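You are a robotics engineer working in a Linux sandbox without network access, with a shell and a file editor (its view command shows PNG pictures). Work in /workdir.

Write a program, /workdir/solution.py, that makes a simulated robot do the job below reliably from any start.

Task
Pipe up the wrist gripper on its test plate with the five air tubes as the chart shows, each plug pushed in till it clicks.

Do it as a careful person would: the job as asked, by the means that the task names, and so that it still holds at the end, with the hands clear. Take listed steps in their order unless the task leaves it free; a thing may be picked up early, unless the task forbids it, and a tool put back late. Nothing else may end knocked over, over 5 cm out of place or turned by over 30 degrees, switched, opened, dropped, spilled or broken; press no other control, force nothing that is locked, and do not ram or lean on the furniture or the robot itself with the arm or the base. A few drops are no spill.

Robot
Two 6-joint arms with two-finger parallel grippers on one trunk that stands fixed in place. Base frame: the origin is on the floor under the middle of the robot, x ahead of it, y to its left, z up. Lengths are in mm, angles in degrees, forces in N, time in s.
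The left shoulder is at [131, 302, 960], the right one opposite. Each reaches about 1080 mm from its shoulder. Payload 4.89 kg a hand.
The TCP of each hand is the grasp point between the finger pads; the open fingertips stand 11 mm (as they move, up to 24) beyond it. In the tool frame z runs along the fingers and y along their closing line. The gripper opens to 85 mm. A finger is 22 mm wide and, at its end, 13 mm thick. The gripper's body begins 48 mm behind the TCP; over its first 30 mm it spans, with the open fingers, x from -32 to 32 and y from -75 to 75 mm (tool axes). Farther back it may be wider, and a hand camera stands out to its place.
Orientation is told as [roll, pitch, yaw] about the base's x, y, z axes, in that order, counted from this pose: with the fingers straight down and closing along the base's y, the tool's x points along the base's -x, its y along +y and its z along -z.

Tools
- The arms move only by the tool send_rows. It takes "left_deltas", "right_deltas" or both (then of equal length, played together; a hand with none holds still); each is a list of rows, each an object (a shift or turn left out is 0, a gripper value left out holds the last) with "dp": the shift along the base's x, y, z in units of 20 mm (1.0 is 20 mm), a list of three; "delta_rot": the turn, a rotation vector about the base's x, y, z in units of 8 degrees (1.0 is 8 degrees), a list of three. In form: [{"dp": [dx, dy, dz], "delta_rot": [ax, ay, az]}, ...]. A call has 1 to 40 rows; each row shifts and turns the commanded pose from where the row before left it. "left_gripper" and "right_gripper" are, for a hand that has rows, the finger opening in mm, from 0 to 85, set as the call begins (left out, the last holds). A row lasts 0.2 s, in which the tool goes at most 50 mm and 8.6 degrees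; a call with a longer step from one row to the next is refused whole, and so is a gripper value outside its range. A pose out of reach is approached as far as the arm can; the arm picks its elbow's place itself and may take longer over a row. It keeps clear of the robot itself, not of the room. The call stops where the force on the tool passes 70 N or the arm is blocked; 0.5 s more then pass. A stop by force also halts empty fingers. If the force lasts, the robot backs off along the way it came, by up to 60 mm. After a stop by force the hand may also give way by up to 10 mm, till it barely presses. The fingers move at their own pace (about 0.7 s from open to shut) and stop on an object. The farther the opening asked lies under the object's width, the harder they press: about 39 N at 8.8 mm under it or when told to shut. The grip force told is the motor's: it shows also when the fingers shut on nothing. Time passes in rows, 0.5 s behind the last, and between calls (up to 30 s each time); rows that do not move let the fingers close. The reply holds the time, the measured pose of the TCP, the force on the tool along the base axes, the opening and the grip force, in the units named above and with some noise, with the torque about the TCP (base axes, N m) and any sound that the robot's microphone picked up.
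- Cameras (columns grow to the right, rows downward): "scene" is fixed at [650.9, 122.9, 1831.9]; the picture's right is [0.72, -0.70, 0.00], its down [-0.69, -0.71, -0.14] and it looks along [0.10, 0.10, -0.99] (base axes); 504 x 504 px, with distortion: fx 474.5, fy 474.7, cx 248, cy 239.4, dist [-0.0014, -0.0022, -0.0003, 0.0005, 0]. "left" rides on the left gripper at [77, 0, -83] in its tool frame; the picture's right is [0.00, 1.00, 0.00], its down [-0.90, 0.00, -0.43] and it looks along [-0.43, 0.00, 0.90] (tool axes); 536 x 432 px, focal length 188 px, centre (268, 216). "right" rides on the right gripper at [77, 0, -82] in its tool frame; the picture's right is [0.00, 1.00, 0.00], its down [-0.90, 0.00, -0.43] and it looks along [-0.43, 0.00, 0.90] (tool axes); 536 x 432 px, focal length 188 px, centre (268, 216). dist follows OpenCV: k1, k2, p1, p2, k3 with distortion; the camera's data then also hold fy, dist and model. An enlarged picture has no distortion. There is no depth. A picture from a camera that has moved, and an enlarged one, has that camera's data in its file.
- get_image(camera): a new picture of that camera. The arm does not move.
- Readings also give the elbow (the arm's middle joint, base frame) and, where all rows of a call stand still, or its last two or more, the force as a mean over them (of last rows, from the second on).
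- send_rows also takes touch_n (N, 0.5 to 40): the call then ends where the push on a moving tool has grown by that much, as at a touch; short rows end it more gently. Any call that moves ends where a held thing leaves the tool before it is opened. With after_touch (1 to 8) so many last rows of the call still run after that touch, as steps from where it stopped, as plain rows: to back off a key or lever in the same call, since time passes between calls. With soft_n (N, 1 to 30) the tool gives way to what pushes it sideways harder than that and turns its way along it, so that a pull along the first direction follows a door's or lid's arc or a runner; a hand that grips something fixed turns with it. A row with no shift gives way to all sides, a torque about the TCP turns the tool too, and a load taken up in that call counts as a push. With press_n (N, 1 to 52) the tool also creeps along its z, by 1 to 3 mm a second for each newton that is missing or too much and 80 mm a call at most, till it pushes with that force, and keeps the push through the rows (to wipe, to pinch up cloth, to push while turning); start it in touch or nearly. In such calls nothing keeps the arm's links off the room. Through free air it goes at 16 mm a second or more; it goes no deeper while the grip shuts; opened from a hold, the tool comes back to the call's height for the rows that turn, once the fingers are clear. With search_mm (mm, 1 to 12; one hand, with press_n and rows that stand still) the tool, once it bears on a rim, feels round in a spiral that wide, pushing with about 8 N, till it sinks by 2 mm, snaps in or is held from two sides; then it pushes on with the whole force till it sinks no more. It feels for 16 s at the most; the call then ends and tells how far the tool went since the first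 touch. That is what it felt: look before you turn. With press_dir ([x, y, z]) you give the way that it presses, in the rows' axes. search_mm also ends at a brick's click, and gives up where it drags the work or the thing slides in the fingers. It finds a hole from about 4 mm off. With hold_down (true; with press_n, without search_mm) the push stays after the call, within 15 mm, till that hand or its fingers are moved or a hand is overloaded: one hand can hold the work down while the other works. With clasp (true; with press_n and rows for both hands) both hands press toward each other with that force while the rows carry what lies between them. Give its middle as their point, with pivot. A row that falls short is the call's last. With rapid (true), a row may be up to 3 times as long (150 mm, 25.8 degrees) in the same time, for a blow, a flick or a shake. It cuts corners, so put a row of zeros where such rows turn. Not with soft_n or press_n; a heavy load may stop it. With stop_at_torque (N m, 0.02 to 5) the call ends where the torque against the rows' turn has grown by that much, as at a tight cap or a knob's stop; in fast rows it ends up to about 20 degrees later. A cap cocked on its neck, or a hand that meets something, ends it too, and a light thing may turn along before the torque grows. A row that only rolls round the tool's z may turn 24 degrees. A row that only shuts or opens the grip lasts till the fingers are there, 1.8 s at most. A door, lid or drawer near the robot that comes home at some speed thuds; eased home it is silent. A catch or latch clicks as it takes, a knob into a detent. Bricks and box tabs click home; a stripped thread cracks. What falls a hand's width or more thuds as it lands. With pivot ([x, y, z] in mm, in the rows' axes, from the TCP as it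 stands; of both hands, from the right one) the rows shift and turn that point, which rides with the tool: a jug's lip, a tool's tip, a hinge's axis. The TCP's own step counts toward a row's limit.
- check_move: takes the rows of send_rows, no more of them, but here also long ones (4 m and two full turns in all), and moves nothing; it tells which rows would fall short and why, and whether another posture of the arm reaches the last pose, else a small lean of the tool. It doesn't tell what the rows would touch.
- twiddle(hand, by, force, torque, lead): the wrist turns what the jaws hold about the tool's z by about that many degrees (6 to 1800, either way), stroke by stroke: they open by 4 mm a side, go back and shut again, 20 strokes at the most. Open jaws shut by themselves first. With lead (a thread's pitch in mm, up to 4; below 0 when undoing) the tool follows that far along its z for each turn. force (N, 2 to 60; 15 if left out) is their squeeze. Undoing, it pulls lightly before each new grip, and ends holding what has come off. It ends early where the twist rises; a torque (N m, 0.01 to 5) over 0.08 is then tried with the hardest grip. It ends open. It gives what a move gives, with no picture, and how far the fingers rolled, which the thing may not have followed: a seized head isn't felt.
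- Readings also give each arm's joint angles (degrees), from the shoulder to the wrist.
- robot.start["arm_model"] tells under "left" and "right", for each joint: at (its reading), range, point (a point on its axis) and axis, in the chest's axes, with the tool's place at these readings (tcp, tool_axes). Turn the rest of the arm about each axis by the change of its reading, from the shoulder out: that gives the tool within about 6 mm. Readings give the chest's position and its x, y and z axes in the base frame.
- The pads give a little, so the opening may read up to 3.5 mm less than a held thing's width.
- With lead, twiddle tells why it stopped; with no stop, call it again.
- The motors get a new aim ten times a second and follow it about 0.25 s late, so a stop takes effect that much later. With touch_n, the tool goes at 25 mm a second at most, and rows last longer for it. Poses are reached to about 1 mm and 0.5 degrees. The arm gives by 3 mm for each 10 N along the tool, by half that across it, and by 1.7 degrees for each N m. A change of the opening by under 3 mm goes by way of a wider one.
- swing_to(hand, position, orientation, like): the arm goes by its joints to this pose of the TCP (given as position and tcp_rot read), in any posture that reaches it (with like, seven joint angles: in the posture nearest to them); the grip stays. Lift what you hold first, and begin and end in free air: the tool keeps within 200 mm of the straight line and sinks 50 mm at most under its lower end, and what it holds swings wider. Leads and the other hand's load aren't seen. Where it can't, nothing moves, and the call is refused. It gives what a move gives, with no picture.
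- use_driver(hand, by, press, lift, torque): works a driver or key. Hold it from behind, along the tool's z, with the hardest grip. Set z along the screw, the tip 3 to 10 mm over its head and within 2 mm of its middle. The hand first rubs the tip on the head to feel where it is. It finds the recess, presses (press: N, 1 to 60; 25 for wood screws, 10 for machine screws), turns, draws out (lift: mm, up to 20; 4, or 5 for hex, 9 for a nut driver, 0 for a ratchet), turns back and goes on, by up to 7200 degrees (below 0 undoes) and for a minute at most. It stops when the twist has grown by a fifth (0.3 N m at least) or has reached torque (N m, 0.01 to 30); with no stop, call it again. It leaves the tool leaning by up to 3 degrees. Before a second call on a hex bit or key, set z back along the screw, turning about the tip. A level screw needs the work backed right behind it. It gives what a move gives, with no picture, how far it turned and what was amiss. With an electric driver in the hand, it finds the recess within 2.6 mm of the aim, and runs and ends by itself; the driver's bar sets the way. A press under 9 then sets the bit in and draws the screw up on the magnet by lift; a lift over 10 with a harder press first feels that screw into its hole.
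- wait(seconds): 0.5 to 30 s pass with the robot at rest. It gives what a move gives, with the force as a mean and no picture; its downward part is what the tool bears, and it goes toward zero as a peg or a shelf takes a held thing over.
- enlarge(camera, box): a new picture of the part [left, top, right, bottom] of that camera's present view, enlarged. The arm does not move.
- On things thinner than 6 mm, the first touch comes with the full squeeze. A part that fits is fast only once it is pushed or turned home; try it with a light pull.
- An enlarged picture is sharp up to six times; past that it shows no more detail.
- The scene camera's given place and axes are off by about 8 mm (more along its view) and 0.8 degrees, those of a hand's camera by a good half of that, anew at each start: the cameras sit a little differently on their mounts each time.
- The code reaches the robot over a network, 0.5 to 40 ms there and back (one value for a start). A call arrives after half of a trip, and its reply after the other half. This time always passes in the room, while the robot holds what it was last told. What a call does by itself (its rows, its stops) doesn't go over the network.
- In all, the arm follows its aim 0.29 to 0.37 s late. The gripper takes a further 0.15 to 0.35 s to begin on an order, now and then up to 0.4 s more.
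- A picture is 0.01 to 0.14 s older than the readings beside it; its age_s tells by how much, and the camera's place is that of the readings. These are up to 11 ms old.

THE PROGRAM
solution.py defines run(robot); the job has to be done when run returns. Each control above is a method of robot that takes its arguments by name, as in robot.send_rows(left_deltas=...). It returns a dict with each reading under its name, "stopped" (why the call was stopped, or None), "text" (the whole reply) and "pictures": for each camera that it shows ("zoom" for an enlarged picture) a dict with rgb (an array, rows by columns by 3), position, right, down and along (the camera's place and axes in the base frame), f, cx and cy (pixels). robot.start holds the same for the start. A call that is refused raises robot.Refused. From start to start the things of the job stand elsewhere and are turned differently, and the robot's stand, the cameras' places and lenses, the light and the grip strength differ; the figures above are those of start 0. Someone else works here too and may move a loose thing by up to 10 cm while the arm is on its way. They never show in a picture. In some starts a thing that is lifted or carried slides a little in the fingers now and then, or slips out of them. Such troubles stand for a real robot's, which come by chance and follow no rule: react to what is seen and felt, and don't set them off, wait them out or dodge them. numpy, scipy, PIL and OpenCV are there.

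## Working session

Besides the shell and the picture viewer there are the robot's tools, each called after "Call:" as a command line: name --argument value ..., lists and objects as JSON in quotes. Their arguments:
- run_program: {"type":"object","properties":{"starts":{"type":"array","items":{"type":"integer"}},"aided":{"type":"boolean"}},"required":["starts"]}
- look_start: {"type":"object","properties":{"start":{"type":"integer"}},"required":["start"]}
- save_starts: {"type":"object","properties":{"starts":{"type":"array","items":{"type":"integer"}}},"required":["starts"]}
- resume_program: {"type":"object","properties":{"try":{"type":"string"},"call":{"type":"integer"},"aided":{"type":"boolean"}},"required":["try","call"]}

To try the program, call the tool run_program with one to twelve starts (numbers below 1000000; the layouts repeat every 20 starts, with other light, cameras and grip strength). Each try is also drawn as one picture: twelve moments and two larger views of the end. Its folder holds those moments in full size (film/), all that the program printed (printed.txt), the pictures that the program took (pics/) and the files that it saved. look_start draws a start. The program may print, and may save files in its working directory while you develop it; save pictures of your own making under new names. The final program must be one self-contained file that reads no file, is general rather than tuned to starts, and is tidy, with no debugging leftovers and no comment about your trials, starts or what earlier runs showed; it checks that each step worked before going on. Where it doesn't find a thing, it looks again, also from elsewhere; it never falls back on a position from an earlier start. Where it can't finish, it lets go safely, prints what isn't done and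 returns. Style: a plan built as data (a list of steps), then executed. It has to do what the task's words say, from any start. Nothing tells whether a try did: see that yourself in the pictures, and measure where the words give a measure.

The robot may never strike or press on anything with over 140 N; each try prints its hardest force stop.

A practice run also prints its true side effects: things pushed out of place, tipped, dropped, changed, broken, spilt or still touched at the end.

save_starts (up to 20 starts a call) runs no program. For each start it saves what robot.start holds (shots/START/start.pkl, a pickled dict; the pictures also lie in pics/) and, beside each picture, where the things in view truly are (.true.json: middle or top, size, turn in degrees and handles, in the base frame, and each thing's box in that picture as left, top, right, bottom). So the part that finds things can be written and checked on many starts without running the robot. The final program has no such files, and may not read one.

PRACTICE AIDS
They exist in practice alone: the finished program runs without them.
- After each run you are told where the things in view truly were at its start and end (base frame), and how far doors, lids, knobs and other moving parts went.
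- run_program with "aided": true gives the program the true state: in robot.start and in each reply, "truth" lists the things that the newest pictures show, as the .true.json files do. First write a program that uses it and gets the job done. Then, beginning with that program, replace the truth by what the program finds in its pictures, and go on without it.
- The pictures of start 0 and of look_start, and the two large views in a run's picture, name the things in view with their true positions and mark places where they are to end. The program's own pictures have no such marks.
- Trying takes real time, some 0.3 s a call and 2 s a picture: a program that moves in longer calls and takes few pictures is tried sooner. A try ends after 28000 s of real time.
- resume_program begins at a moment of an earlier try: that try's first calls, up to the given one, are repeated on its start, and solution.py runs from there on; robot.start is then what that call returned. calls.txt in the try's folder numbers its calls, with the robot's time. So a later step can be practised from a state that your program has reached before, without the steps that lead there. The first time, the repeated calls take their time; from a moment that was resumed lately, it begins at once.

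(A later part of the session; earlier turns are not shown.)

Call:
run_program --starts '[183,186,187,188,189,190,191,193,194,196,197,198]' --aided true

```text
start 183: the program ran to its end; ended at 816 s after 536 calls; force stops 0; side effects: none; picture: runs/037_start183/film.png
truly, at the start (base frame, mm): blue air tube middle [882.0, 494.0, 743.0]; blue tube plug middle [969.0, 469.0, 747.0], turned -118.0 degrees; blue tube plug middle [951.0, 436.0, 747.0], turned -118.0 degrees; red air tube middle [844.0, 409.0, 743.0]; red tube plug middle [959.0, 388.0, 747.0], turned -92.0 degrees; red tube plug middle [958.0, 350.0, 747.0], turned -92.0 degrees; yellow air tube middle [708.0, 354.0, 743.0]; yellow tube plug middle [828.0, 393.0, 747.0], turned -80.0 degrees; yellow tube plug middle [834.0, 355.0, 747.0], turned -80.0 degrees; green air tube middle [682.0, -86.0, 743.0]; green tube plug middle [783.0, -4.0, 747.0], turned -59.0 degrees; green tube plug middle [803.0, -37.0, 747.0], turned -59.0 degrees; black air tube middle [806.0, -193.0, 743.0]; black tube plug middle [910.0, -114.0, 747.0], turned -62.0 degrees; black tube plug middle [928.0, -148.0, 747.0], turned -62.0 degrees; white element middle [725.0, -265.0, 776.0], turned -90.0 degrees
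truly, at the end (base frame, mm): blue air tube middle [812.0, 253.0, 822.0]; blue tube plug middle [892.0, 228.0, 840.0], turned -90.0 degrees; blue tube plug middle [892.0, 286.0, 840.0], turned -90.0 degrees; red air tube middle [771.0, 226.0, 778.0]; red tube plug middle [892.0, 190.0, 840.0], turned -90.0 degrees; red tube plug middle [808.0, 134.0, 773.0], turned -90.0 degrees; yellow air tube middle [751.0, 159.0, 776.0]; yellow tube plug middle [892.0, 152.0, 840.0], turned -90.0 degrees; yellow tube plug middle [808.0, 92.0, 773.0], turned -90.0 degrees; green air tube middle [744.0, 131.0, 777.0]; green tube plug middle [808.0, 226.0, 773.0], turned -90.0 degrees; green tube plug middle [892.0, 114.0, 840.0], turned -90.0 degrees; black air tube middle [736.0, 147.0, 774.0]; black tube plug middle [808.0, 268.0, 773.0], turned -90.0 degrees; black tube plug middle [892.0, 76.0, 840.0], turned -90.0 degrees; star knob middle [745.0, -380.0, 887.0], turned -90.0 degrees
[246s n16] The yellow tube to B: the plug slipped out of the fingers.
[387s n30] The green tube to LEFT GRIP: the plug slipped out of the fingers.
clicked 10 heard 10 real 1186 cpu 71

start 186: the program ran to its end; ended at 807 s after 479 calls; force stops 0; side effects: none; picture: runs/037_start186/film.png
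truly, at the start (base frame, mm): blue air tube middle [885.0, 565.0, 743.0]; blue tube plug middle [975.0, 577.0, 747.0], turned -95.0 degrees; blue tube plug middle [972.0, 539.0, 747.0], turned -95.0 degrees; red air tube middle [855.0, 511.0, 743.0]; red tube plug middle [977.0, 478.0, 747.0], turned -114.0 degrees; red tube plug middle [961.0, 443.0, 747.0], turned -114.0 degrees; yellow air tube middle [718.0, 415.0, 743.0]; yellow tube plug middle [841.0, 442.0, 747.0], turned -86.0 degrees; yellow tube plug middle [843.0, 404.0, 747.0], turned -86.0 degrees; green air tube middle [635.0, 178.0, 742.0]; green tube plug middle [762.0, 148.0, 747.0], turned -112.0 degrees; green tube plug middle [748.0, 112.0, 747.0], turned -112.0 degrees; black air tube middle [895.0, -92.0, 743.0]; black tube plug middle [1015.0, -29.0, 747.0], turned -70.0 degrees; black tube plug middle [1028.0, -64.0, 747.0], turned -70.0 degrees; white element middle [725.0, -215.0, 776.0], turned -90.0 degrees
truly, at the end (base frame, mm): blue air tube middle [811.0, 302.0, 824.0]; blue tube plug middle [892.0, 278.0, 840.0], turned -90.0 degrees; blue tube plug middle [892.0, 336.0, 840.0], turned -90.0 degrees; red air tube middle [755.0, 258.0, 777.0]; red tube plug middle [892.0, 240.0, 840.0], turned -90.0 degrees; red tube plug middle [808.0, 184.0, 773.0], turned -90.0 degrees; yellow air tube middle [755.0, 218.0, 775.0]; yellow tube plug middle [892.0, 202.0, 840.0], turned -90.0 degrees; yellow tube plug middle [808.0, 142.0, 773.0], turned -90.0 degrees; green air tube middle [744.0, 182.0, 776.0]; green tube plug middle [808.0, 276.0, 773.0], turned -90.0 degrees; green tube plug middle [892.0, 164.0, 840.0], turned -90.0 degrees; black air tube middle [738.0, 192.0, 776.0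]; black tube plug middle [808.0, 318.0, 773.0], turned -90.0 degrees; black tube plug middle [892.0, 126.0, 840.0], turned -90.0 degrees; filter canister middle [745.0, -330.0, 827.0], turned -90.0 degrees
[332s n20] The green tube to LEFT GRIP: the plug slipped out of the fingers.
[556s n37] The black tube to D: the plug slipped out of the fingers.
[567s n39] Taking the black tube: the hand does not get at the plug.
clicked 10 heard 10 real 1207 cpu 69

start 187: the program ran to its end; ended at 970 s after 574 calls; force stops 0; side effects: none; picture: runs/037_start187/film.png
truly, at the start (base frame, mm): blue air tube middle [750.0, 544.0, 743.0]; blue tube plug middle [838.0, 564.0, 747.0], turned -89.0 degrees; blue tube plug middle [839.0, 526.0, 747.0], turned -89.0 degrees; red air tube middle [861.0, 418.0, 743.0]; red tube plug middle [970.0, 394.0, 747.0], turned -88.0 degrees; red tube plug middle [971.0, 356.0, 747.0], turned -88.0 degrees; yellow air tube middle [761.0, 387.0, 743.0]; yellow tube plug middle [886.0, 390.0, 747.0], turned -97.0 degrees; yellow tube plug middle [882.0, 352.0, 747.0], turned -97.0 degrees; green air tube middle [827.0, -34.0, 743.0]; green tube plug middle [953.0, 0.0, 747.0], turned -83.0 degrees; green tube plug middle [958.0, -38.0, 747.0], turned -83.0 degrees; black air tube middle [755.0, -195.0, 743.0]; black tube plug middle [861.0, -114.0, 747.0], turned -54.0 degrees; black tube plug middle [883.0, -145.0, 747.0], turned -54.0 degrees; white element middle [725.0, -265.0, 776.0], turned -90.0 degrees
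truly, at the end (base frame, mm): blue air tube middle [812.0, 253.0, 823.0]; blue tube plug middle [892.0, 228.0, 840.0], turned -90.0 degrees; blue tube plug middle [892.0, 286.0, 840.0], turned -90.0 degrees; red air tube middle [774.0, 231.0, 781.0]; red tube plug middle [892.0, 190.0, 840.0], turned -90.0 degrees; red tube plug middle [808.0, 134.0, 773.0], turned -90.0 degrees; yellow air tube middle [752.0, 164.0, 775.0]; yellow tube plug middle [892.0, 152.0, 840.0], turned -90.0 degrees; yellow tube plug middle [808.0, 92.0, 773.0], turned -90.0 degrees; green air tube middle [744.0, 131.0, 774.0]; green tube plug middle [808.0, 226.0, 773.0], turned -90.0 degrees; green tube plug middle [892.0, 114.0, 840.0], turned -90.0 degrees; black air tube middle [738.0, 148.0, 776.0]; black tube plug middle [808.0, 268.0, 773.0], turned -90.0 degrees; black tube plug middle [892.0, 76.0, 840.0], turned -90.0 degrees; star knob middle [745.0, -380.0, 887.0], turned -90.0 degrees
[455s n30] The green tube to C: the plug slipped out of the fingers.
[580s n42] Taking the black tube: the tube is no longer there.
[661s n47] The black tube to LEFT OPEN: the plug slipped out of the fingers.
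clicked 10 heard 10 real 1436 cpu 90

start 188: the program ran to its end; ended at 792 s after 486 calls; force stops 0; side effects: none; picture: runs/037_start188/film.png
truly, at the start (base frame, mm): blue air tube middle [924.0, 449.0, 744.0]; blue tube plug middle [1007.0, 469.0, 747.0], turned -78.0 degrees; blue tube plug middle [1015.0, 432.0, 747.0], turned -78.0 degrees; red air tube middle [803.0, 481.0, 743.0]; red tube plug middle [926.0, 504.0, 747.0], turned -88.0 degrees; red tube plug middle [928.0, 466.0, 747.0], turned -88.0 degrees; yellow air tube middle [783.0, 355.0, 743.0]; yellow tube plug middle [899.0, 402.0, 747.0], turned -76.0 degrees; yellow tube plug middle [908.0, 365.0, 747.0], turned -76.0 degrees; green air tube middle [864.0, 12.0, 743.0]; green tube plug middle [996.0, 18.0, 747.0], turned -104.0 degrees; green tube plug middle [987.0, -19.0, 747.0], turned -104.0 degrees; black air tube middle [805.0, -163.0, 743.0]; black tube plug middle [922.0, -95.0, 747.0], turned -68.0 degrees; black tube plug middle [937.0, -130.0, 747.0], turned -68.0 degrees; knurled collet nut middle [680.0, 704.0, 753.0], turned 180.0 degrees
truly, at the end (base frame, mm): blue air tube middle [814.0, 256.0, 820.0]; blue tube plug middle [892.0, 228.0, 840.0], turned -91.0 degrees; blue tube plug middle [892.0, 286.0, 840.0], turned -90.0 degrees; red air tube middle [754.0, 208.0, 777.0]; red tube plug middle [892.0, 190.0, 840.0], turned -90.0 degrees; red tube plug middle [808.0, 134.0, 773.0], turned -90.0 degrees; yellow air tube middle [755.0, 168.0, 775.0]; yellow tube plug middle [892.0, 152.0, 840.0], turned -90.0 degrees; yellow tube plug middle [808.0, 92.0, 773.0], turned -90.0 degrees; green air tube middle [748.0, 125.0, 776.0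]; green tube plug middle [808.0, 226.0, 773.0], turned -90.0 degrees; green tube plug middle [892.0, 114.0, 840.0], turned -90.0 degrees; black air tube middle [739.0, 144.0, 775.0]; black tube plug middle [808.0, 268.0, 773.0], turned -90.0 degrees; black tube plug middle [892.0, 76.0, 840.0], turned -90.0 degrees; star knob middle [745.0, -380.0, 887.0], turned -90.0 degrees
[527s n35] The black tube to D: the plug slipped out of the fingers.
[601s n40] The red tube to A: the plug slipped out of the fingers.
[670s n45] The blue tube to AIR: the plug slipped out of the fingers.
clicked 10 heard 10 real 1134 cpu 69

start 189: the program ran to its end; ended at 722 s after 455 calls; force stops 0; side effects: none; picture: runs/037_start189/film.png
truly, at the start (base frame, mm): blue air tube middle [886.0, 549.0, 743.0]; blue tube plug middle [976.0, 534.0, 747.0], turned -111.0 degrees; blue tube plug middle [962.0, 499.0, 747.0], turned -111.0 degrees; red air tube middle [746.0, 460.0, 743.0]; red tube plug middle [871.0, 471.0, 747.0], turned -94.0 degrees; red tube plug middle [868.0, 433.0, 747.0], turned -94.0 degrees; yellow air tube middle [674.0, 319.0, 743.0]; yellow tube plug middle [774.0, 395.0, 747.0], turned -61.0 degrees; yellow tube plug middle [792.0, 362.0, 747.0], turned -61.0 degrees; green air tube middle [664.0, -35.0, 744.0]; green tube plug middle [791.0, -5.0, 747.0], turned -85.0 degrees; green tube plug middle [794.0, -42.0, 747.0], turned -85.0 degrees; black air tube middle [814.0, -49.0, 743.0]; black tube plug middle [949.0, -35.0, 747.0], turned -92.0 degrees; black tube plug middle [948.0, -73.0, 747.0], turned -92.0 degrees; white element middle [725.0, -265.0, 776.0], turned -90.0 degrees
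truly, at the end (base frame, mm): blue air tube middle [811.0, 248.0, 829.0]; blue tube plug middle [892.0, 228.0, 840.0], turned -91.0 degrees; blue tube plug middle [892.0, 286.0, 840.0], turned -90.0 degrees; red air tube middle [754.0, 207.0, 777.0]; red tube plug middle [892.0, 190.0, 840.0], turned -90.0 degrees; red tube plug middle [808.0, 134.0, 773.0], turned -90.0 degrees; yellow air tube middle [754.0, 167.0, 775.0]; yellow tube plug middle [892.0, 152.0, 840.0], turned -90.0 degrees; yellow tube plug middle [808.0, 92.0, 773.0], turned -90.0 degrees; green air tube middle [743.0, 131.0, 776.0]; green tube plug middle [808.0, 226.0, 773.0], turned -90.0 degrees; green tube plug middle [892.0, 114.0, 840.0], turned -90.0 degrees; black air tube middle [739.0, 143.0, 775.0]; black tube plug middle [808.0, 268.0, 773.0], turned -90.0 degrees; black tube plug middle [892.0, 76.0, 840.0], turned -90.0 degrees; star knob middle [745.0, -380.0, 887.0], turned -90.0 degrees
[313s n20] The green tube to C: the plug slipped out of the fingers.
[614s n42] The blue tube to P: the plug slipped out of the fingers.
clicked 10 heard 10 real 1088 cpu 59

start 190: the program ran to its end; ended at 896 s after 572 calls; force stops 0; side effects: none; picture: runs/037_start190/film.png
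truly, at the start (base frame, mm): blue air tube middle [692.0, 520.0, 743.0]; blue tube plug middle [780.0, 543.0, 747.0], turned -87.0 degrees; blue tube plug middle [781.0, 505.0, 747.0], turned -87.0 degrees; red air tube middle [770.0, 451.0, 743.0]; red tube plug middle [892.0, 479.0, 747.0], turned -86.0 degrees; red tube plug middle [895.0, 441.0, 747.0], turned -86.0 degrees; yellow air tube middle [883.0, 350.0, 743.0]; yellow tube plug middle [1001.0, 361.0, 747.0], turned -81.0 degrees; yellow tube plug middle [1007.0, 324.0, 747.0], turned -81.0 degrees; green air tube middle [644.0, 162.0, 743.0]; green tube plug middle [766.0, 117.0, 747.0], turned -118.0 degrees; green tube plug middle [748.0, 83.0, 747.0], turned -118.0 degrees; black air tube middle [838.0, -43.0, 743.0]; black tube plug middle [973.0, -58.0, 747.0], turned -105.0 degrees; black tube plug middle [964.0, -95.0, 747.0], turned -105.0 degrees; white element middle [725.0, -265.0, 776.0], turned -90.0 degrees
truly, at the end (base frame, mm): blue air tube middle [812.0, 253.0, 823.0]; blue tube plug middle [892.0, 228.0, 840.0], turned -90.0 degrees; blue tube plug middle [892.0, 286.0, 840.0], turned -90.0 degrees; red air tube middle [753.0, 207.0, 777.0]; red tube plug middle [892.0, 190.0, 840.0], turned -90.0 degrees; red tube plug middle [808.0, 134.0, 773.0], turned -90.0 degrees; yellow air tube middle [773.0, 188.0, 774.0]; yellow tube plug middle [892.0, 152.0, 840.0], turned -90.0 degrees; yellow tube plug middle [808.0, 92.0, 773.0], turned -90.0 degrees; green air tube middle [744.0, 133.0, 775.0]; green tube plug middle [808.0, 226.0, 773.0], turned -90.0 degrees; green tube plug middle [892.0, 114.0, 840.0], turned -90.0 degrees; black air tube middle [739.0, 143.0, 775.0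]; black tube plug middle [808.0, 268.0, 773.0], turned -90.0 degrees; black tube plug middle [892.0, 76.0, 840.0], turned -90.0 degrees; star knob middle [745.0, -380.0, 887.0], turned -90.0 degrees
[288s n18] The red tube to RIGHT GRIP: the plug slipped out of the fingers.
[689s n50] The black tube to D: the plug slipped out of the fingers.
clicked 10 heard 10 real 1351 cpu 79

start 191: the program ran to its end; ended at 1006 s after 607 calls; force stops 0; side effects: none; picture: runs/037_start191/film.png
truly, at the start (base frame, mm): blue air tube middle [882.0, 504.0, 743.0]; blue tube plug middle [965.0, 532.0, 747.0], turned -76.0 degrees; blue tube plug middle [974.0, 495.0, 747.0], turned -76.0 degrees; red air tube middle [776.0, 456.0, 743.0]; red tube plug middle [901.0, 478.0, 747.0], turned -89.0 degrees; red tube plug middle [900.0, 440.0, 747.0], turned -92.0 degrees; yellow air tube middle [832.0, 428.0, 744.0]; yellow tube plug middle [954.0, 401.0, 747.0], turned -111.0 degrees; yellow tube plug middle [939.0, 361.0, 747.0], turned -116.0 degrees; green air tube middle [668.0, -58.0, 743.0]; green tube plug middle [774.0, 18.0, 747.0], turned -63.0 degrees; green tube plug middle [791.0, -16.0, 747.0], turned -63.0 degrees; black air tube middle [796.0, -44.0, 743.0]; black tube plug middle [928.0, -23.0, 747.0], turned -88.0 degrees; black tube plug middle [929.0, -61.0, 747.0], turned -88.0 degrees; star knob middle [745.0, -380.0, 887.0], turned -90.0 degrees
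truly, at the end (base frame, mm): blue air tube middle [812.0, 252.0, 823.0]; blue tube plug middle [892.0, 228.0, 840.0], turned -88.0 degrees; blue tube plug middle [892.0, 286.0, 840.0], turned -90.0 degrees; red air tube middle [751.0, 204.0, 777.0]; red tube plug middle [892.0, 190.0, 840.0], turned -90.0 degrees; red tube plug middle [808.0, 134.0, 773.0], turned -90.0 degrees; yellow air tube middle [757.0, 173.0, 775.0]; yellow tube plug middle [892.0, 152.0, 840.0], turned -90.0 degrees; yellow tube plug middle [808.0, 92.0, 773.0], turned -90.0 degrees; green air tube middle [742.0, 132.0, 778.0]; green tube plug middle [808.0, 226.0, 773.0], turned -90.0 degrees; green tube plug middle [892.0, 114.0, 840.0], turned -90.0 degrees; black air tube middle [736.0, 148.0, 774.0]; black tube plug middle [808.0, 268.0, 773.0], turned -90.0 degrees; black tube plug middle [892.0, 76.0, 840.0], turned -90.0 degrees; star knob middle [745.0, -380.0, 887.0], turned -90.0 degrees
[789s n68] The red tube to A: the plug slipped out of the fingers.
[918s n76] The blue tube to P: the plug slipped out of the fingers.
clicked 10 heard 10 real 1572 cpu 104

start 193: the program ran to its end; ended at 1019 s after 655 calls; force stops 0; side effects: none; picture: runs/037_start193/film.png
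truly, at the start (base frame, mm): blue air tube middle [705.0, 525.0, 745.0]; blue tube plug middle [788.0, 559.0, 747.0], turned -80.0 degrees; blue tube plug middle [797.0, 520.0, 747.0], turned -83.0 degrees; red air tube middle [796.0, 512.0, 743.0]; red tube plug middle [916.0, 476.0, 747.0], turned -116.0 degrees; red tube plug middle [900.0, 441.0, 747.0], turned -116.0 degrees; yellow air tube middle [635.0, 281.0, 742.0]; yellow tube plug middle [757.0, 313.0, 747.0], turned -84.0 degrees; yellow tube plug middle [761.0, 276.0, 747.0], turned -84.0 degrees; green air tube middle [872.0, -36.0, 743.0]; green tube plug middle [999.0, -9.0, 747.0], turned -90.0 degrees; green tube plug middle [1002.0, -47.0, 747.0], turned -86.0 degrees; black air tube middle [803.0, -46.0, 744.0]; black tube plug middle [936.0, -73.0, 747.0], turned -109.0 degrees; black tube plug middle [923.0, -108.0, 747.0], turned -104.0 degrees; star knob middle [745.0, -380.0, 887.0], turned -90.0 degrees
truly, at the end (base frame, mm): blue air tube middle [831.0, 315.0, 840.0]; blue tube plug middle [871.0, 290.0, 802.0], turned 19.0 degrees; blue tube plug middle [890.0, 286.0, 840.0], turned 89.0 degrees; red air tube middle [754.0, 208.0, 777.0]; red tube plug middle [892.0, 190.0, 840.0], turned -90.0 degrees; red tube plug middle [808.0, 134.0, 773.0], turned -90.0 degrees; yellow air tube middle [754.0, 167.0, 776.0]; yellow tube plug middle [892.0, 152.0, 840.0], turned -90.0 degrees; yellow tube plug middle [808.0, 92.0, 773.0], turned -90.0 degrees; green air tube middle [744.0, 131.0, 776.0]; green tube plug middle [808.0, 226.0, 773.0], turned -90.0 degrees; green tube plug middle [892.0, 114.0, 840.0], turned -90.0 degrees; black air tube middle [739.0, 144.0, 775.0]; black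 tube plug middle [808.0, 268.0, 773.0], turned -90.0 degrees; black tube plug middle [892.0, 76.0, 840.0], turned -90.0 degrees; star knob middle [745.0, -380.0, 887.0], turned -90.0 degrees
[235s n15] The yellow tube to B: the plug slipped out of the fingers.
[761s n55] The blue tube to P: the plug slipped out of the fingers.
[873s n74] Taking the blue tube: the hand does not get at the plug.
[1015s n106] blue P no blue plug could be taken
ABORT
clicked 9 heard 9 real 1553 cpu 91

start 194: the program ran to its end; ended at 771 s after 507 calls; force stops 0; side effects: none; picture: runs/037_start194/film.png
truly, at the start (base frame, mm): blue air tube middle [915.0, 459.0, 743.0]; blue tube plug middle [983.0, 457.0, 747.0], turned -72.0 degrees; blue tube plug middle [994.0, 420.0, 747.0], turned -72.0 degrees; red air tube middle [739.0, 465.0, 743.0]; red tube plug middle [864.0, 478.0, 747.0], turned -93.0 degrees; red tube plug middle [862.0, 440.0, 747.0], turned -93.0 degrees; yellow air tube middle [721.0, 381.0, 743.0]; yellow tube plug middle [845.0, 404.0, 747.0], turned -88.0 degrees; yellow tube plug middle [846.0, 366.0, 747.0], turned -88.0 degrees; green air tube middle [637.0, 37.0, 742.0]; green tube plug middle [766.0, 56.0, 747.0], turned -90.0 degrees; green tube plug middle [766.0, 19.0, 747.0], turned -90.0 degrees; black air tube middle [756.0, -83.0, 743.0]; black tube plug middle [892.0, -78.0, 747.0], turned -96.0 degrees; black tube plug middle [888.0, -116.0, 747.0], turned -96.0 degrees; white element middle [725.0, -265.0, 776.0], turned -90.0 degrees
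truly, at the end (base frame, mm): blue air tube middle [814.0, 246.0, 826.0]; blue tube plug middle [892.0, 228.0, 840.0], turned -90.0 degrees; blue tube plug middle [892.0, 286.0, 840.0], turned -90.0 degrees; red air tube middle [754.0, 208.0, 777.0]; red tube plug middle [892.0, 190.0, 840.0], turned -90.0 degrees; red tube plug middle [808.0, 134.0, 773.0], turned -90.0 degrees; yellow air tube middle [757.0, 173.0, 772.0]; yellow tube plug middle [892.0, 152.0, 840.0], turned -91.0 degrees; yellow tube plug middle [808.0, 92.0, 773.0], turned -90.0 degrees; green air tube middle [744.0, 133.0, 776.0]; green tube plug middle [808.0, 226.0, 773.0], turned -90.0 degrees; green tube plug middle [892.0, 114.0, 840.0], turned -90.0 degrees; black air tube middle [739.0, 143.0, 775.0]; black tube plug middle [808.0, 268.0, 773.0], turned -90.0 degrees; black tube plug middle [892.0, 76.0, 840.0], turned -90.0 degrees; star knob middle [745.0, -380.0, 887.0], turned -90.0 degrees
[333s n20] The green tube to C: the plug slipped out of the fingers.
[367s n25] Taking the green tube: the fingers shut to 13.6 mm.
[622s n44] The blue tube to AIR: the plug slipped out of the fingers.
clicked 10 heard 10 real 1199 cpu 61

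start 196: the program ran to its end; ended at 799 s after 500 calls; force stops 0; side effects: none; picture: runs/037_start196/film.png
truly, at the start (base frame, mm): blue air tube middle [894.0, 384.0, 743.0]; blue tube plug middle [963.0, 446.0, 747.0], turned -59.0 degrees; blue tube plug middle [979.0, 411.0, 747.0], turned -59.0 degrees; red air tube middle [707.0, 497.0, 743.0]; red tube plug middle [829.0, 468.0, 747.0], turned -112.0 degrees; red tube plug middle [815.0, 433.0, 747.0], turned -112.0 degrees; yellow air tube middle [786.0, 358.0, 743.0]; yellow tube plug middle [898.0, 421.0, 747.0], turned -70.0 degrees; yellow tube plug middle [908.0, 378.0, 747.0], turned -69.0 degrees; green air tube middle [793.0, 4.0, 744.0]; green tube plug middle [924.0, 8.0, 747.0], turned -94.0 degrees; green tube plug middle [920.0, -17.0, 747.0], turned -91.0 degrees; black air tube middle [819.0, -59.0, 744.0]; black tube plug middle [949.0, -100.0, 747.0], turned -112.0 degrees; black tube plug middle [930.0, -134.0, 747.0], turned -119.0 degrees; knurled collet nut middle [680.0, 704.0, 753.0], turned 180.0 degrees
truly, at the end (base frame, mm): blue air tube middle [811.0, 253.0, 824.0]; blue tube plug middle [892.0, 228.0, 840.0], turned -90.0 degrees; blue tube plug middle [892.0, 286.0, 840.0], turned -90.0 degrees; red air tube middle [755.0, 208.0, 777.0]; red tube plug middle [892.0, 190.0, 840.0], turned -90.0 degrees; red tube plug middle [808.0, 134.0, 773.0], turned -90.0 degrees; yellow air tube middle [756.0, 169.0, 775.0]; yellow tube plug middle [892.0, 152.0, 840.0], turned -90.0 degrees; yellow tube plug middle [808.0, 92.0, 773.0], turned -90.0 degrees; green air tube middle [741.0, 155.0, 774.0]; green tube plug middle [808.0, 226.0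, 773.0], turned -90.0 degrees; green tube plug middle [892.0, 114.0, 840.0], turned -90.0 degrees; black air tube middle [752.0, 131.0, 788.0]; black tube plug middle [808.0, 268.0, 773.0], turned -90.0 degrees; black tube plug middle [892.0, 76.0, 840.0], turned -90.0 degrees; star knob middle [745.0, -380.0, 887.0], turned -90.0 degrees
[151s n8] Taking the red tube: the fingers met something on the way down.
[259s n16] The yellow tube to B: the plug slipped out of the fingers.
[617s n44] Taking the blue tube: the hand does not get at the plug.
[730s n52] The blue tube to P: the plug slipped out of the fingers.
clicked 10 heard 10 real 1208 cpu 71

start 197: the program ran to its end; ended at 745 s after 465 calls; force stops 0; side effects: none; picture: runs/037_start197/film.png
truly, at the start (base frame, mm): blue air tube middle [790.0, 505.0, 743.0]; blue tube plug middle [862.0, 551.0, 747.0], turned -59.0 degrees; blue tube plug middle [882.0, 519.0, 747.0], turned -59.0 degrees; red air tube middle [677.0, 478.0, 743.0]; red tube plug middle [802.0, 460.0, 747.0], turned -107.0 degrees; red tube plug middle [790.0, 424.0, 747.0], turned -107.0 degrees; yellow air tube middle [809.0, 394.0, 743.0]; yellow tube plug middle [927.0, 439.0, 747.0], turned -82.0 degrees; yellow tube plug middle [933.0, 401.0, 747.0], turned -82.0 degrees; green air tube middle [846.0, 5.0, 746.0]; green tube plug middle [970.0, -34.0, 747.0], turned -118.0 degrees; green tube plug middle [952.0, -67.0, 747.0], turned -118.0 degrees; black air tube middle [723.0, -52.0, 743.0]; black tube plug middle [851.0, -96.0, 747.0], turned -117.0 degrees; black tube plug middle [834.0, -130.0, 747.0], turned -117.0 degrees
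truly, at the end (base frame, mm): blue air tube middle [814.0, 248.0, 819.0]; blue tube plug middle [892.0, 228.0, 840.0], turned -91.0 degrees; blue tube plug middle [892.0, 286.0, 840.0], turned -90.0 degrees; red air tube middle [754.0, 208.0, 777.0]; red tube plug middle [892.0, 190.0, 840.0], turned -90.0 degrees; red tube plug middle [808.0, 134.0, 773.0], turned -90.0 degrees; yellow air tube middle [752.0, 163.0, 776.0]; yellow tube plug middle [892.0, 152.0, 840.0], turned -90.0 degrees; yellow tube plug middle [808.0, 92.0, 773.0], turned -90.0 degrees; green air tube middle [743.0, 132.0, 776.0]; green tube plug middle [808.0, 226.0, 773.0], turned -90.0 degrees; green tube plug middle [892.0, 114.0, 840.0], turned -90.0 degrees; black air tube middle [739.0, 143.0, 775.0]; black tube plug middle [808.0, 268.0, 773.0], turned -90.0 degrees; black tube plug middle [892.0, 76.0, 840.0], turned -90.0 degrees; star knob middle [745.0, -380.0, 887.0], turned -90.0 degrees
[175s n9] The yellow tube to B: the plug slipped out of the fingers.
[379s n26] The green tube to C: the plug slipped out of the fingers.
clicked 10 heard 10 real 1131 cpu 76

start 198: the program ran to its end; ended at 704 s after 446 calls; force stops 0; side effects: none; picture: runs/037_start198/film.png
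truly, at the start (base frame, mm): blue air tube middle [814.0, 567.0, 743.0]; blue tube plug middle [905.0, 561.0, 747.0], turned -106.0 degrees; blue tube plug middle [894.0, 524.0, 747.0], turned -106.0 degrees; red air tube middle [879.0, 511.0, 743.0]; red tube plug middle [989.0, 454.0, 747.0], turned -123.0 degrees; red tube plug middle [968.0, 423.0, 747.0], turned -123.0 degrees; yellow air tube middle [773.0, 414.0, 743.0]; yellow tube plug middle [894.0, 445.0, 747.0], turned -84.0 degrees; yellow tube plug middle [898.0, 407.0, 747.0], turned -84.0 degrees; green air tube middle [860.0, -7.0, 743.0]; green tube plug middle [989.0, 13.0, 747.0], turned -90.0 degrees; green tube plug middle [989.0, -25.0, 747.0], turned -90.0 degrees; black air tube middle [836.0, -109.0, 743.0]; black tube plug middle [972.0, -96.0, 747.0], turned -93.0 degrees; black tube plug middle [970.0, -134.0, 747.0], turned -93.0 degrees; star knob middle [745.0, -380.0, 887.0], turned -90.0 degrees
truly, at the end (base frame, mm): blue air tube middle [812.0, 254.0, 823.0]; blue tube plug middle [892.0, 228.0, 840.0], turned -90.0 degrees; blue tube plug middle [892.0, 286.0, 840.0], turned -90.0 degrees; red air tube middle [753.0, 210.0, 776.0]; red tube plug middle [892.0, 190.0, 840.0], turned -90.0 degrees; red tube plug middle [808.0, 134.0, 773.0], turned -90.0 degrees; yellow air tube middle [755.0, 168.0, 775.0]; yellow tube plug middle [892.0, 152.0, 840.0], turned -90.0 degrees; yellow tube plug middle [808.0, 92.0, 773.0], turned -90.0 degrees; green air tube middle [744.0, 133.0, 775.0]; green tube plug middle [808.0, 226.0, 773.0], turned -90.0 degrees; green tube plug middle [892.0, 114.0, 840.0], turned -90.0 degrees; black air tube middle [739.0, 143.0, 775.0];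 black tube plug middle [808.0, 268.0, 773.0], turned -90.0 degrees; black tube plug middle [892.0, 76.0, 840.0], turned -90.0 degrees; star knob middle [745.0, -380.0, 887.0], turned -90.0 degrees
[297s n18] The green tube to C: the plug slipped out of the fingers.
[578s n40] The blue tube to AIR: the plug slipped out of the fingers.
clicked 10 heard 10 real 1052 cpu 60
```

```bash
cd /workdir && ls && cat mk.sh && wc -l src/*.py && cat lg.sh && ls runs | tail -30
```

```text
core.py
core_old.py
cov.py
cr.py
cr2.py
cr3.py
cr4.py
cross.pkl
dev1.py
devp.py
devr.py
devx.py
dv.py
e1.py
e2.py
e3.py
e4.py
e5.py
ed.py
fin.py
last3.py
lay.py
lay2.py
lg.sh
lib0.py
lib1.py
m28.py
mk.sh
mont.py
p1.py
p10.py
p2.py
p3.py
p4.py
p5.py
p6.py
p7.py
p8.py
p9.py
ph.pkl
ph.py
ph2.py
ph3.py
pics
reg.py
reg2.py
reg3.py
rod.py
rod2.py
rod3.py
rod4.py
rod5.py
rod6.py
runs
shots
solution.py
sr.py
sr2.py
src
src_v1
src_v2
src_v3
src_v4
src_v5
src_v6
src_v7
start0
t1.py
t10.py
t11.py
t12.py
t13.py
t14.py
t15.py
t16.py
t2.py
t3.py
t4.py
t5.py
t6.py
t7.py
t8.py
t9.py
top.py
top2.py
top3.py
tr.py
trk.py
u1.py
u2.py
u3.py
u4.py
u5.py
u6.py
u7.py
u8.py
u9.py
v
w1.py
w2.py
w3.py
w4.py
w5.py
w6.py
w7.py
x.py
x1.py
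x2.py
x3.py
x4.py
y1.py
y2.py
y3.py
y4.py
y5.py
y6.py
z1.py
z2.py
z3.py
z4.py
cd /workdir; cat src/[a-e]_*.py > core.py; cat core.py $1 > solution.py; python3 -c "import solution"
  202 src/a_head.py
  148 src/b_arm.py
  124 src/c_rig.py
  261 src/d_plug.py
  805 src/e_job.py
 1540 total
grep -v "push by\|held\| tube \[\| course \|^rig" runs/$1*start$2/log.txt | grep -v "take left lean [05] at.*w 1[34]\|take.* w [23]\.[0-9]" | sed 's/-26.0//g; s/,-26,/,/g; s/stopped in row/row/; s/: the force on the tool changed.*//; s/  */ /g' | cut -c1-${3:-140}
035_start147
035_start148
035_start149
035_start150
035_start154
035_start156
036_start160
036_start161
036_start162
036_start163
036_start164
036_start165
036_start167
036_start169
036_start170
036_start171
036_start172
036_start173
037_start183
037_start186
037_start187
037_start188
037_start189
037_start190
037_start191
037_start193
037_start194
037_start196
037_start197
037_start198
```

```bash
cd /workdir && cat src/a_head.py src/b_arm.py
```

```text
"""Pipes up the wrist gripper on its test plate with five air tubes.

Lengths are in mm, angles in degrees, forces in N. All planning is done in the rig's frame, which is
measured at the outset: its origin lies between the mouths of the gripper's ports, x points into the
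ports, y to the left and z up.
"""
from dataclasses import dataclass, replace

import cv2
import numpy as np
from numpy.lib.stride_tricks import sliding_window_view
from scipy.optimize import least_squares
from scipy.spatial.distance import cdist
from scipy.spatial.transform import Rotation

# The piping chart as a list of stages, each a list of steps. A tube arches from the manifold over the gripper's
# ports, so those that it will cover come first. No loose end is left lying where the next tubes are drawn across.
PLAN = [
    [('yellow', 'RIGHT OPEN'), ('red', 'RIGHT GRIP'), ('yellow', 'B')],
    [('green', 'LEFT GRIP'), ('green', 'C')],
    [('black', 'LEFT OPEN'), ('black', 'D')],
    [('red', 'A')],
    [('blue', 'AIR'), ('blue', 'P')],
]
TUBE_LENGTHS = {'blue': 280, 'red': 450, 'yellow': 450, 'green': 450, 'black': 450}
COLOURS = list(TUBE_LENGTHS)

# The rig's build: the mouths of its ports, and its solid parts as boxes (lowest and highest corner).
PORTS = {name: np.array(place, float) for name, place in {
    'LEFT OPEN': (0, 88, 0), 'LEFT GRIP': (0, 46, 0), 'RIGHT GRIP': (0, -46, 0), 'RIGHT OPEN': (0, -88, 0),
    'AIR': (84, 106, 67), 'P': (84, 48, 67), 'A': (84, 10, 67), 'B': (84, -28, 67), 'C': (84, -66, 67),
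    'D': (84, -104, 67)}.items()}
BENCH = -33.0
BENCH_HEIGHT = 750.0  # a usual bench's, only to aim the first look
RIG = {
    'plate': ((-2, -145, BENCH), (148, 145, -25)),
    'left ports': ((0, 34, -25), (18, 100, 12)),
    'right ports': ((0, -100, -25), (18, -34, 12)),
    'gripper': ((18, -118, -25), (69, 118, 17.5)),
    'jaws': ((22, -139, -25), (65, 139, 8)),
    'flange': ((23, -20, -25), (64, 20, 20)),
    'manifold ports': ((84, -116, -25), (102, 118, 79)),
    'manifold': ((102, -123, -25), (143, 127, 83)),
    'valves': ((143, -100, -25), (170, 10, 83)),
}
# The hands keep to the clear part of the bench around the rig; the charts and other fixtures stand beyond it.
BEYOND = [((229, -700, BENCH), (400, 260, 330)), ((170, -700, BENCH), (400, -375, 330)),
          ((-220, -700, BENCH), (400, -415, 130)), ((-220, 490, BENCH), (400, 700, 130))]
WORK_AREA = ((-185, -330, BENCH - 5), (150, 440, 100))
HANDY_AREA = ((-130, -300, BENCH - 5), (120, 420, 0))
LANE = ((-150, -128, BENCH - 5), (0, 128, 100))  # in front of the rig, where the tubes will hang
ON_RIG = ((0, -150, -10), (100, 150, 100))
CLEAR_HEIGHT = 135.0

# A plug as circles (place along its axis from the barrel's front, radius).
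BARREL = ((0, 6.5), (-0.5, 7), (-25, 7), (-29.7, 4))
STEM = ((0, 3), (13.5, 3), (14, 2.5))
RADIUS, STEM_LENGTH, TUBE_RADIUS = 7.0, 14.0, 2.0
HOLD = -15.5  # where the pads' middle takes the barrel
PACE = 8.0  # between the points of a tube's course
PLUG_POINTS = 5  # so many of them a plug takes up
TUBE_FRICTION, PLUG_FRICTION = 1e-5, 3e-5  # on the bench, for each 16 mm, over the bending stiffness
# Hues against the bench's own colour, as log(red / green) + j log(blue / green).
HUES = {'blue': -0.63 + 0.13j, 'red': 0.98 - 0.1j, 'yellow': 0.15 - 0.8j, 'green': -0.63 - 0.49j, 'steel': 0.1 - 0.1j}

DOWN = np.diag([-1.0, 1.0, -1.0])
X, Y, Z = np.eye(3)


class Trouble(Exception):
    """A step did not work out."""


def turn(*vector):
    return Rotation.from_rotvec(np.radians(vector)).as_matrix()


def turn_vector(matrix):
    return np.degrees(Rotation.from_matrix(matrix).as_rotvec())


def attitude(yaw=0.0, tilt=0.0, roll=0.0):
    """Tool axes with the fingers pointing down, leaning forward by tilt and heading along yaw."""
    return turn(0, 0, yaw) @ turn(0, -tilt, 0) @ turn(roll, 0, 0) @ DOWN


def unit(vector):
    return vector / np.linalg.norm(vector, axis=-1, keepdims=True)


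def heading(yaw):
    return np.stack([np.cos(np.radians(yaw)), np.sin(np.radians(yaw)), np.zeros_like(yaw)], -1)


def bearing(vector):
    return np.degrees(np.arctan2(vector[..., 1], vector[..., 0]))


def wrap(angle, period=360):
    return (angle + period / 2) % period - period / 2


def grid(*axes):
    return np.stack(np.meshgrid(*axes, indexing='ij'), -1).astype(float)


def sample(image, uv):
    """Interpolates an image at pixel positions; what lies outside of it reads as its border."""
    uv = np.asarray(uv, np.float32)
    count = uv.size // 2
    rows = np.resize(uv, (count // 1024 + 1, 1024, 2))
    values = cv2.remap(image, rows, None, cv2.INTER_LINEAR, borderMode=cv2.BORDER_REPLICATE)
    return values.reshape((-1,) + image.shape[2:])[:count].reshape(uv.shape[:-1] + image.shape[2:])


def ramp(value, low, high):
    return np.clip((value - low) / (high - low), 0, 1)


def within(points, boxes, margin=0.0):
    """Which points lie in any of the boxes."""
    inside = np.zeros(points.shape[:-1], bool)
    for low, high in boxes:
        inside |= ((points > np.subtract(low, margin)) & (points < np.add(high, margin))).all(-1)
    return inside


def other_colours(colour):
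    return [other for other in COLOURS if other != colour]


class Frame:
    """The rig's frame within the robot's base frame."""

    def __init__(self):
        self.origin, self.axes = np.zeros(3), np.eye(3)

    def shift(self, offset, yaw):
        self.origin, self.axes = self.origin + self.axes @ offset, self.axes @ turn(0, 0, yaw)

    def from_base(self, position, axes):
        return self.axes.T @ (position - self.origin), self.axes.T @ axes

    def to_base(self, position, axes):
        return self.origin + self.axes @ position, self.axes @ axes


class View:
    """A picture and the camera that took it (axes: right, down, along)."""

    def __init__(self, picture, position, axes, bench_colour=None):
        self.rgb, self.bench_colour = picture['rgb'].astype(np.float32), bench_colour
        self.f, self.centre = picture['f'], np.array([picture['cx'], picture['cy']])
        self.position, self.axes, self.maps = position, axes, {}

    def project(self, points):
        local = (np.asarray(points) - self.position) @ self.axes
        return self.centre + self.f * local[..., :2] / np.maximum(local[..., 2:], 1.0)

    def onto(self, point, height):
        """Where the line of sight through a point meets a level plane."""
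        ray = point - self.position
        return self.position + ray * (height - self.position[2]) / ray[..., 2:]

    def shows(self, uv):
        return ((uv >= 0) & (uv <= np.array(self.rgb.shape[1::-1]) - 1)).all(-1)

    def read(self, image, points, unseen=0.0):
        """The values of an image of this view at points in space."""
        uv = self.project(points)
        return np.where(self.shows(uv).T, sample(image, uv).T, unseen).T

    def likeness(self, colour):
        """How much each pixel looks like a tube of this colour, or like a plug's steel stem, from 0 to 1."""
        if colour not in self.maps:
            red, green, blue = np.log((cv2.GaussianBlur(self.rgb, (0, 0), 0.6) + 8) / (self.bench_colour + 8)).T
            hue, light = red - green + 1j * (blue - green), np.max([red, green, blue], 0)
            if colour == 'black':  # it is a little warmer than the shadows on the bench
                dark = light + 3 * (blue - red)
                thin = cv2.morphologyEx(dark, cv2.MORPH_BLACKHAT, np.ones((9, 9)))  # blur makes thin things paler
                thin *= 0.5 + 0.6 * ramp(cv2.dilate(np.abs(hue), np.ones((5, 5))), 0.45, 0.25)  # not a tube's shadow
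                like = ramp(light, -0.25, -0.55) * ramp(dark - thin, -0.8, -1.2) * ramp(np.abs(hue), 0.45, 0.3)
                gloss = ramp(blue - red, -0.06, -0.12) * ramp(np.abs(hue), 0.45, 0.3)  # a streak along the barrel
                like = np.maximum(like, gloss * cv2.morphologyEx(like, cv2.MORPH_CLOSE, np.ones((13, 13))))
            elif colour == 'steel':
                like = ramp(light, -1.0, -0.6) * ramp(np.abs(hue - HUES[colour]), 0.3, 0.15)
            else:
                hue = hue / HUES[colour]
                like = ramp(hue.real, 0.25, 0.65) * ramp(np.abs(np.angle(hue, deg=True)), 26, 16)
            self.maps[colour] = np.ascontiguousarray(like.T, np.float32)
        return self.maps[colour]

    def hidden(self, points, boxes, margin):
        """Which points lie in or behind any of the boxes."""
        rays = points - self.position + 1e-9
        behind = np.zeros(points.shape[:-1], bool)
        for low, high in boxes:
            near, far = ((np.add(side, pad) - self.position) / rays for side, pad in ((low, -margin), (high, margin)))
            behind |= np.minimum(near, far).max(-1) < np.minimum(np.maximum(near, far).min(-1), 1)
        return behind


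class Chain:
    """An arm's kinematics, to tell which poses it reaches."""

    def __init__(self, model, chest):
        joints = [i for i, axis in enumerate(model['axis']) if any(axis)]
        self.rest, self.limits, self.axes, points = (
            np.array(model[key], float)[joints] for key in ('at', 'range', 'axis', 'point'))
        self.points, self.tcp, self.tool = points + chest, model['tcp'] + chest, np.array(model['tool_axes']).T
        self.limits[2, 0] = 15  # the elbow stays bent

    def forward(self, angles):
        axes, shift, points, directions = np.eye(3), np.zeros(3), [], []
        turns = Rotation.from_rotvec(self.axes * np.radians(angles - self.rest)[:, None]).as_matrix()
        for joint, point, axis in zip(turns, self.points, self.axes):
            points.append(axes @ point + shift)
            directions.append(axes @ axis)
            shift, axes = shift + axes @ (point - joint @ point), axes @ joint
        return axes @ self.tcp + shift, axes @ self.tool, np.array(points), np.array(directions)

    def reaches(self, position, axes):
        angles = self.rest
        for _ in range(30):
            tcp, tool, points, directions = self.forward(angles)
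            error = np.r_[position - tcp, 300 * np.radians(turn_vector(axes @ tool.T))]
            if np.linalg.norm(error) < 1:
                return True
            jacobian = np.r_[np.cross(directions, tcp - points).T, 300 * directions.T]
            step = np.degrees(jacobian.T @ np.linalg.solve(jacobian @ jacobian.T + 100 * np.eye(6), error))
            angles = np.clip(angles + step * min(1, 20 / np.abs(step).max()), *self.limits.T)
        return False


class Arm:
    """One arm with its gripper and camera, commanded in the rig's frame."""

    CAMERA_PLACE = np.array([77.0, 0.0, -82.5])
    CAMERA_AXES = turn(0, -25.5, 0) @ turn(0, 0, 90)

    def __init__(self, robot, name, frame):
        self.robot, self.name, self.frame, self.reply = robot, name, frame, robot.start
        self.chest = np.array(robot.start['chest position'], float)
        self.chain = Chain(robot.start['arm_model'][name], self.chest)
        self.lens = robot.start['pictures'][name]
        self.mount = np.zeros(6)  # how the camera sits off its nominal place: a shift and a turn
        self.commanded = self.measured
        self.bench_colour = None
        self.clicks = self.pops = 0

    @property
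    def measured(self):
        angles = self.reply[self.name + '_tcp_rot']
        return (np.array(self.reply[self.name + '_position'], float),
                Rotation.from_euler('xyz', angles, degrees=True).as_matrix() @ DOWN)

    @property
    def pose(self):
        return self.frame.from_base(*self.measured)

    @property
    def aim(self):
        return self.frame.from_base(*self.commanded)

    @property
    def width(self):
        return self.reply[self.name + '_gripper_width']

    @property
    def force(self):
        return self.frame.axes.T @ self.reply[self.name + '_ft_force']

    def reaches(self, position, axes):
        return self.chain.reaches(*self.frame.to_base(position, axes))

    def wrist_turn(self, position, axes):
        """How far a pose (base frame) has the hand turned against the arm's own heading."""
        return wrap(bearing(axes[:, 1]) - 90 - bearing(position - self.chain.points[0]))

    def move(self, position, axes=None, step=45.0, rest=0, grip=None, **options):
        """Goes straight to a pose, by step mm a row, and tells whether the move ran to its end."""
        goal = self.frame.to_base(np.asarray(position, float), self.aim[1] if axes is None else axes)
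        swing = self.wrist_turn(*goal) - self.wrist_turn(*self.commanded)
        if abs(swing) > 160:  # the shorter way round might take the wrist against its stop
            for _ in range(2):
                self.move(self.aim[0], turn(0, 0, swing / 3) @ self.aim[1])
        shift, twist = goal[0] - self.commanded[0], turn_vector(goal[1] @ self.commanded[1].T)
        count = int(max(np.linalg.norm(shift) / step, np.linalg.norm(twist) / 8)) + 1
        rows = [{'dp': list(shift / count / 20), 'delta_rot': list(twist / count / 8)}] * count + [{}] * rest
        if grip is not None:
            options[self.name + '_gripper'] = grip
        for first in range(0, len(rows), 40):
            self.reply = self.robot.send_rows(**{self.name + '_deltas': rows[first:first + 40]}, **options)
            text = self.reply['text']
            sounds = ' '.join(line for line in text.splitlines() if 'heard' in line)
            self.clicks += 'snap' in sounds or 'click' in sounds
            self.pops += 'pop' in sounds
            if self.reply['stopped'] or 'out of reach' in text or 'search_mm' in options:
                self.commanded = self.measured
                return False
        self.commanded = goal
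        return True

    def nudge(self, offset, **options):
        return self.move(self.aim[0] + offset, **options)

    def settle_at(self, position, tolerance):
        """Corrects the small error that a move leaves."""
        for _ in range(4):
            error = position - self.pose[0]
            if (np.abs(error) < tolerance).all():
                return
            self.nudge(error, rest=1)
        if np.linalg.norm(position - self.pose[0]) > 2:
            raise Trouble(f'the {self.name} hand did not get to its place')

    def grip(self, opening):
        self.nudge(np.zeros(3), grip=opening, rest=4)
        return self.width

    def camera(self, position, axes, mount=None):
        mount = self.mount if mount is None else mount
        return position + axes @ (self.CAMERA_PLACE + mount[:3]), axes @ turn(*mount[3:]) @ self.CAMERA_AXES

    def look(self, target, zoom):
        """An enlarged picture around a point."""
        size = np.array(self.lens['rgb'].shape[1::-1])
        middle = View(self.lens, *self.camera(*self.pose)).project(target)
        corner = np.clip(middle - size / zoom / 2, 0, size - size / zoom)
        box = [round(float(value)) for value in (*corner, *(corner + size / zoom))]
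        picture = self.robot.enlarge(camera=self.name, box=box)['pictures']['zoom']
        view = View(picture, *self.camera(*self.pose), self.bench_colour)
        view.hand = self.measured
        return view

    def travel(self, position, axes, **options):
        """Goes to a pose by way of a height that is clear of the rig and its tubes."""
        here = self.aim[0]
        if np.linalg.norm((position - here)[:2]) > 1 and min(here[2], position[2]) < CLEAR_HEIGHT:
            if here[2] < CLEAR_HEIGHT:
                self.move([*here[:2], CLEAR_HEIGHT])
            if position[2] < CLEAR_HEIGHT:
                self.move([*position[:2], CLEAR_HEIGHT], axes)
        return self.move(position, axes, **options)

    def park(self):
        side = 1 if self.name == 'left' else -1
        self.travel(*self.frame.from_base(self.chest + (480, 440 * side, 100), DOWN))
```

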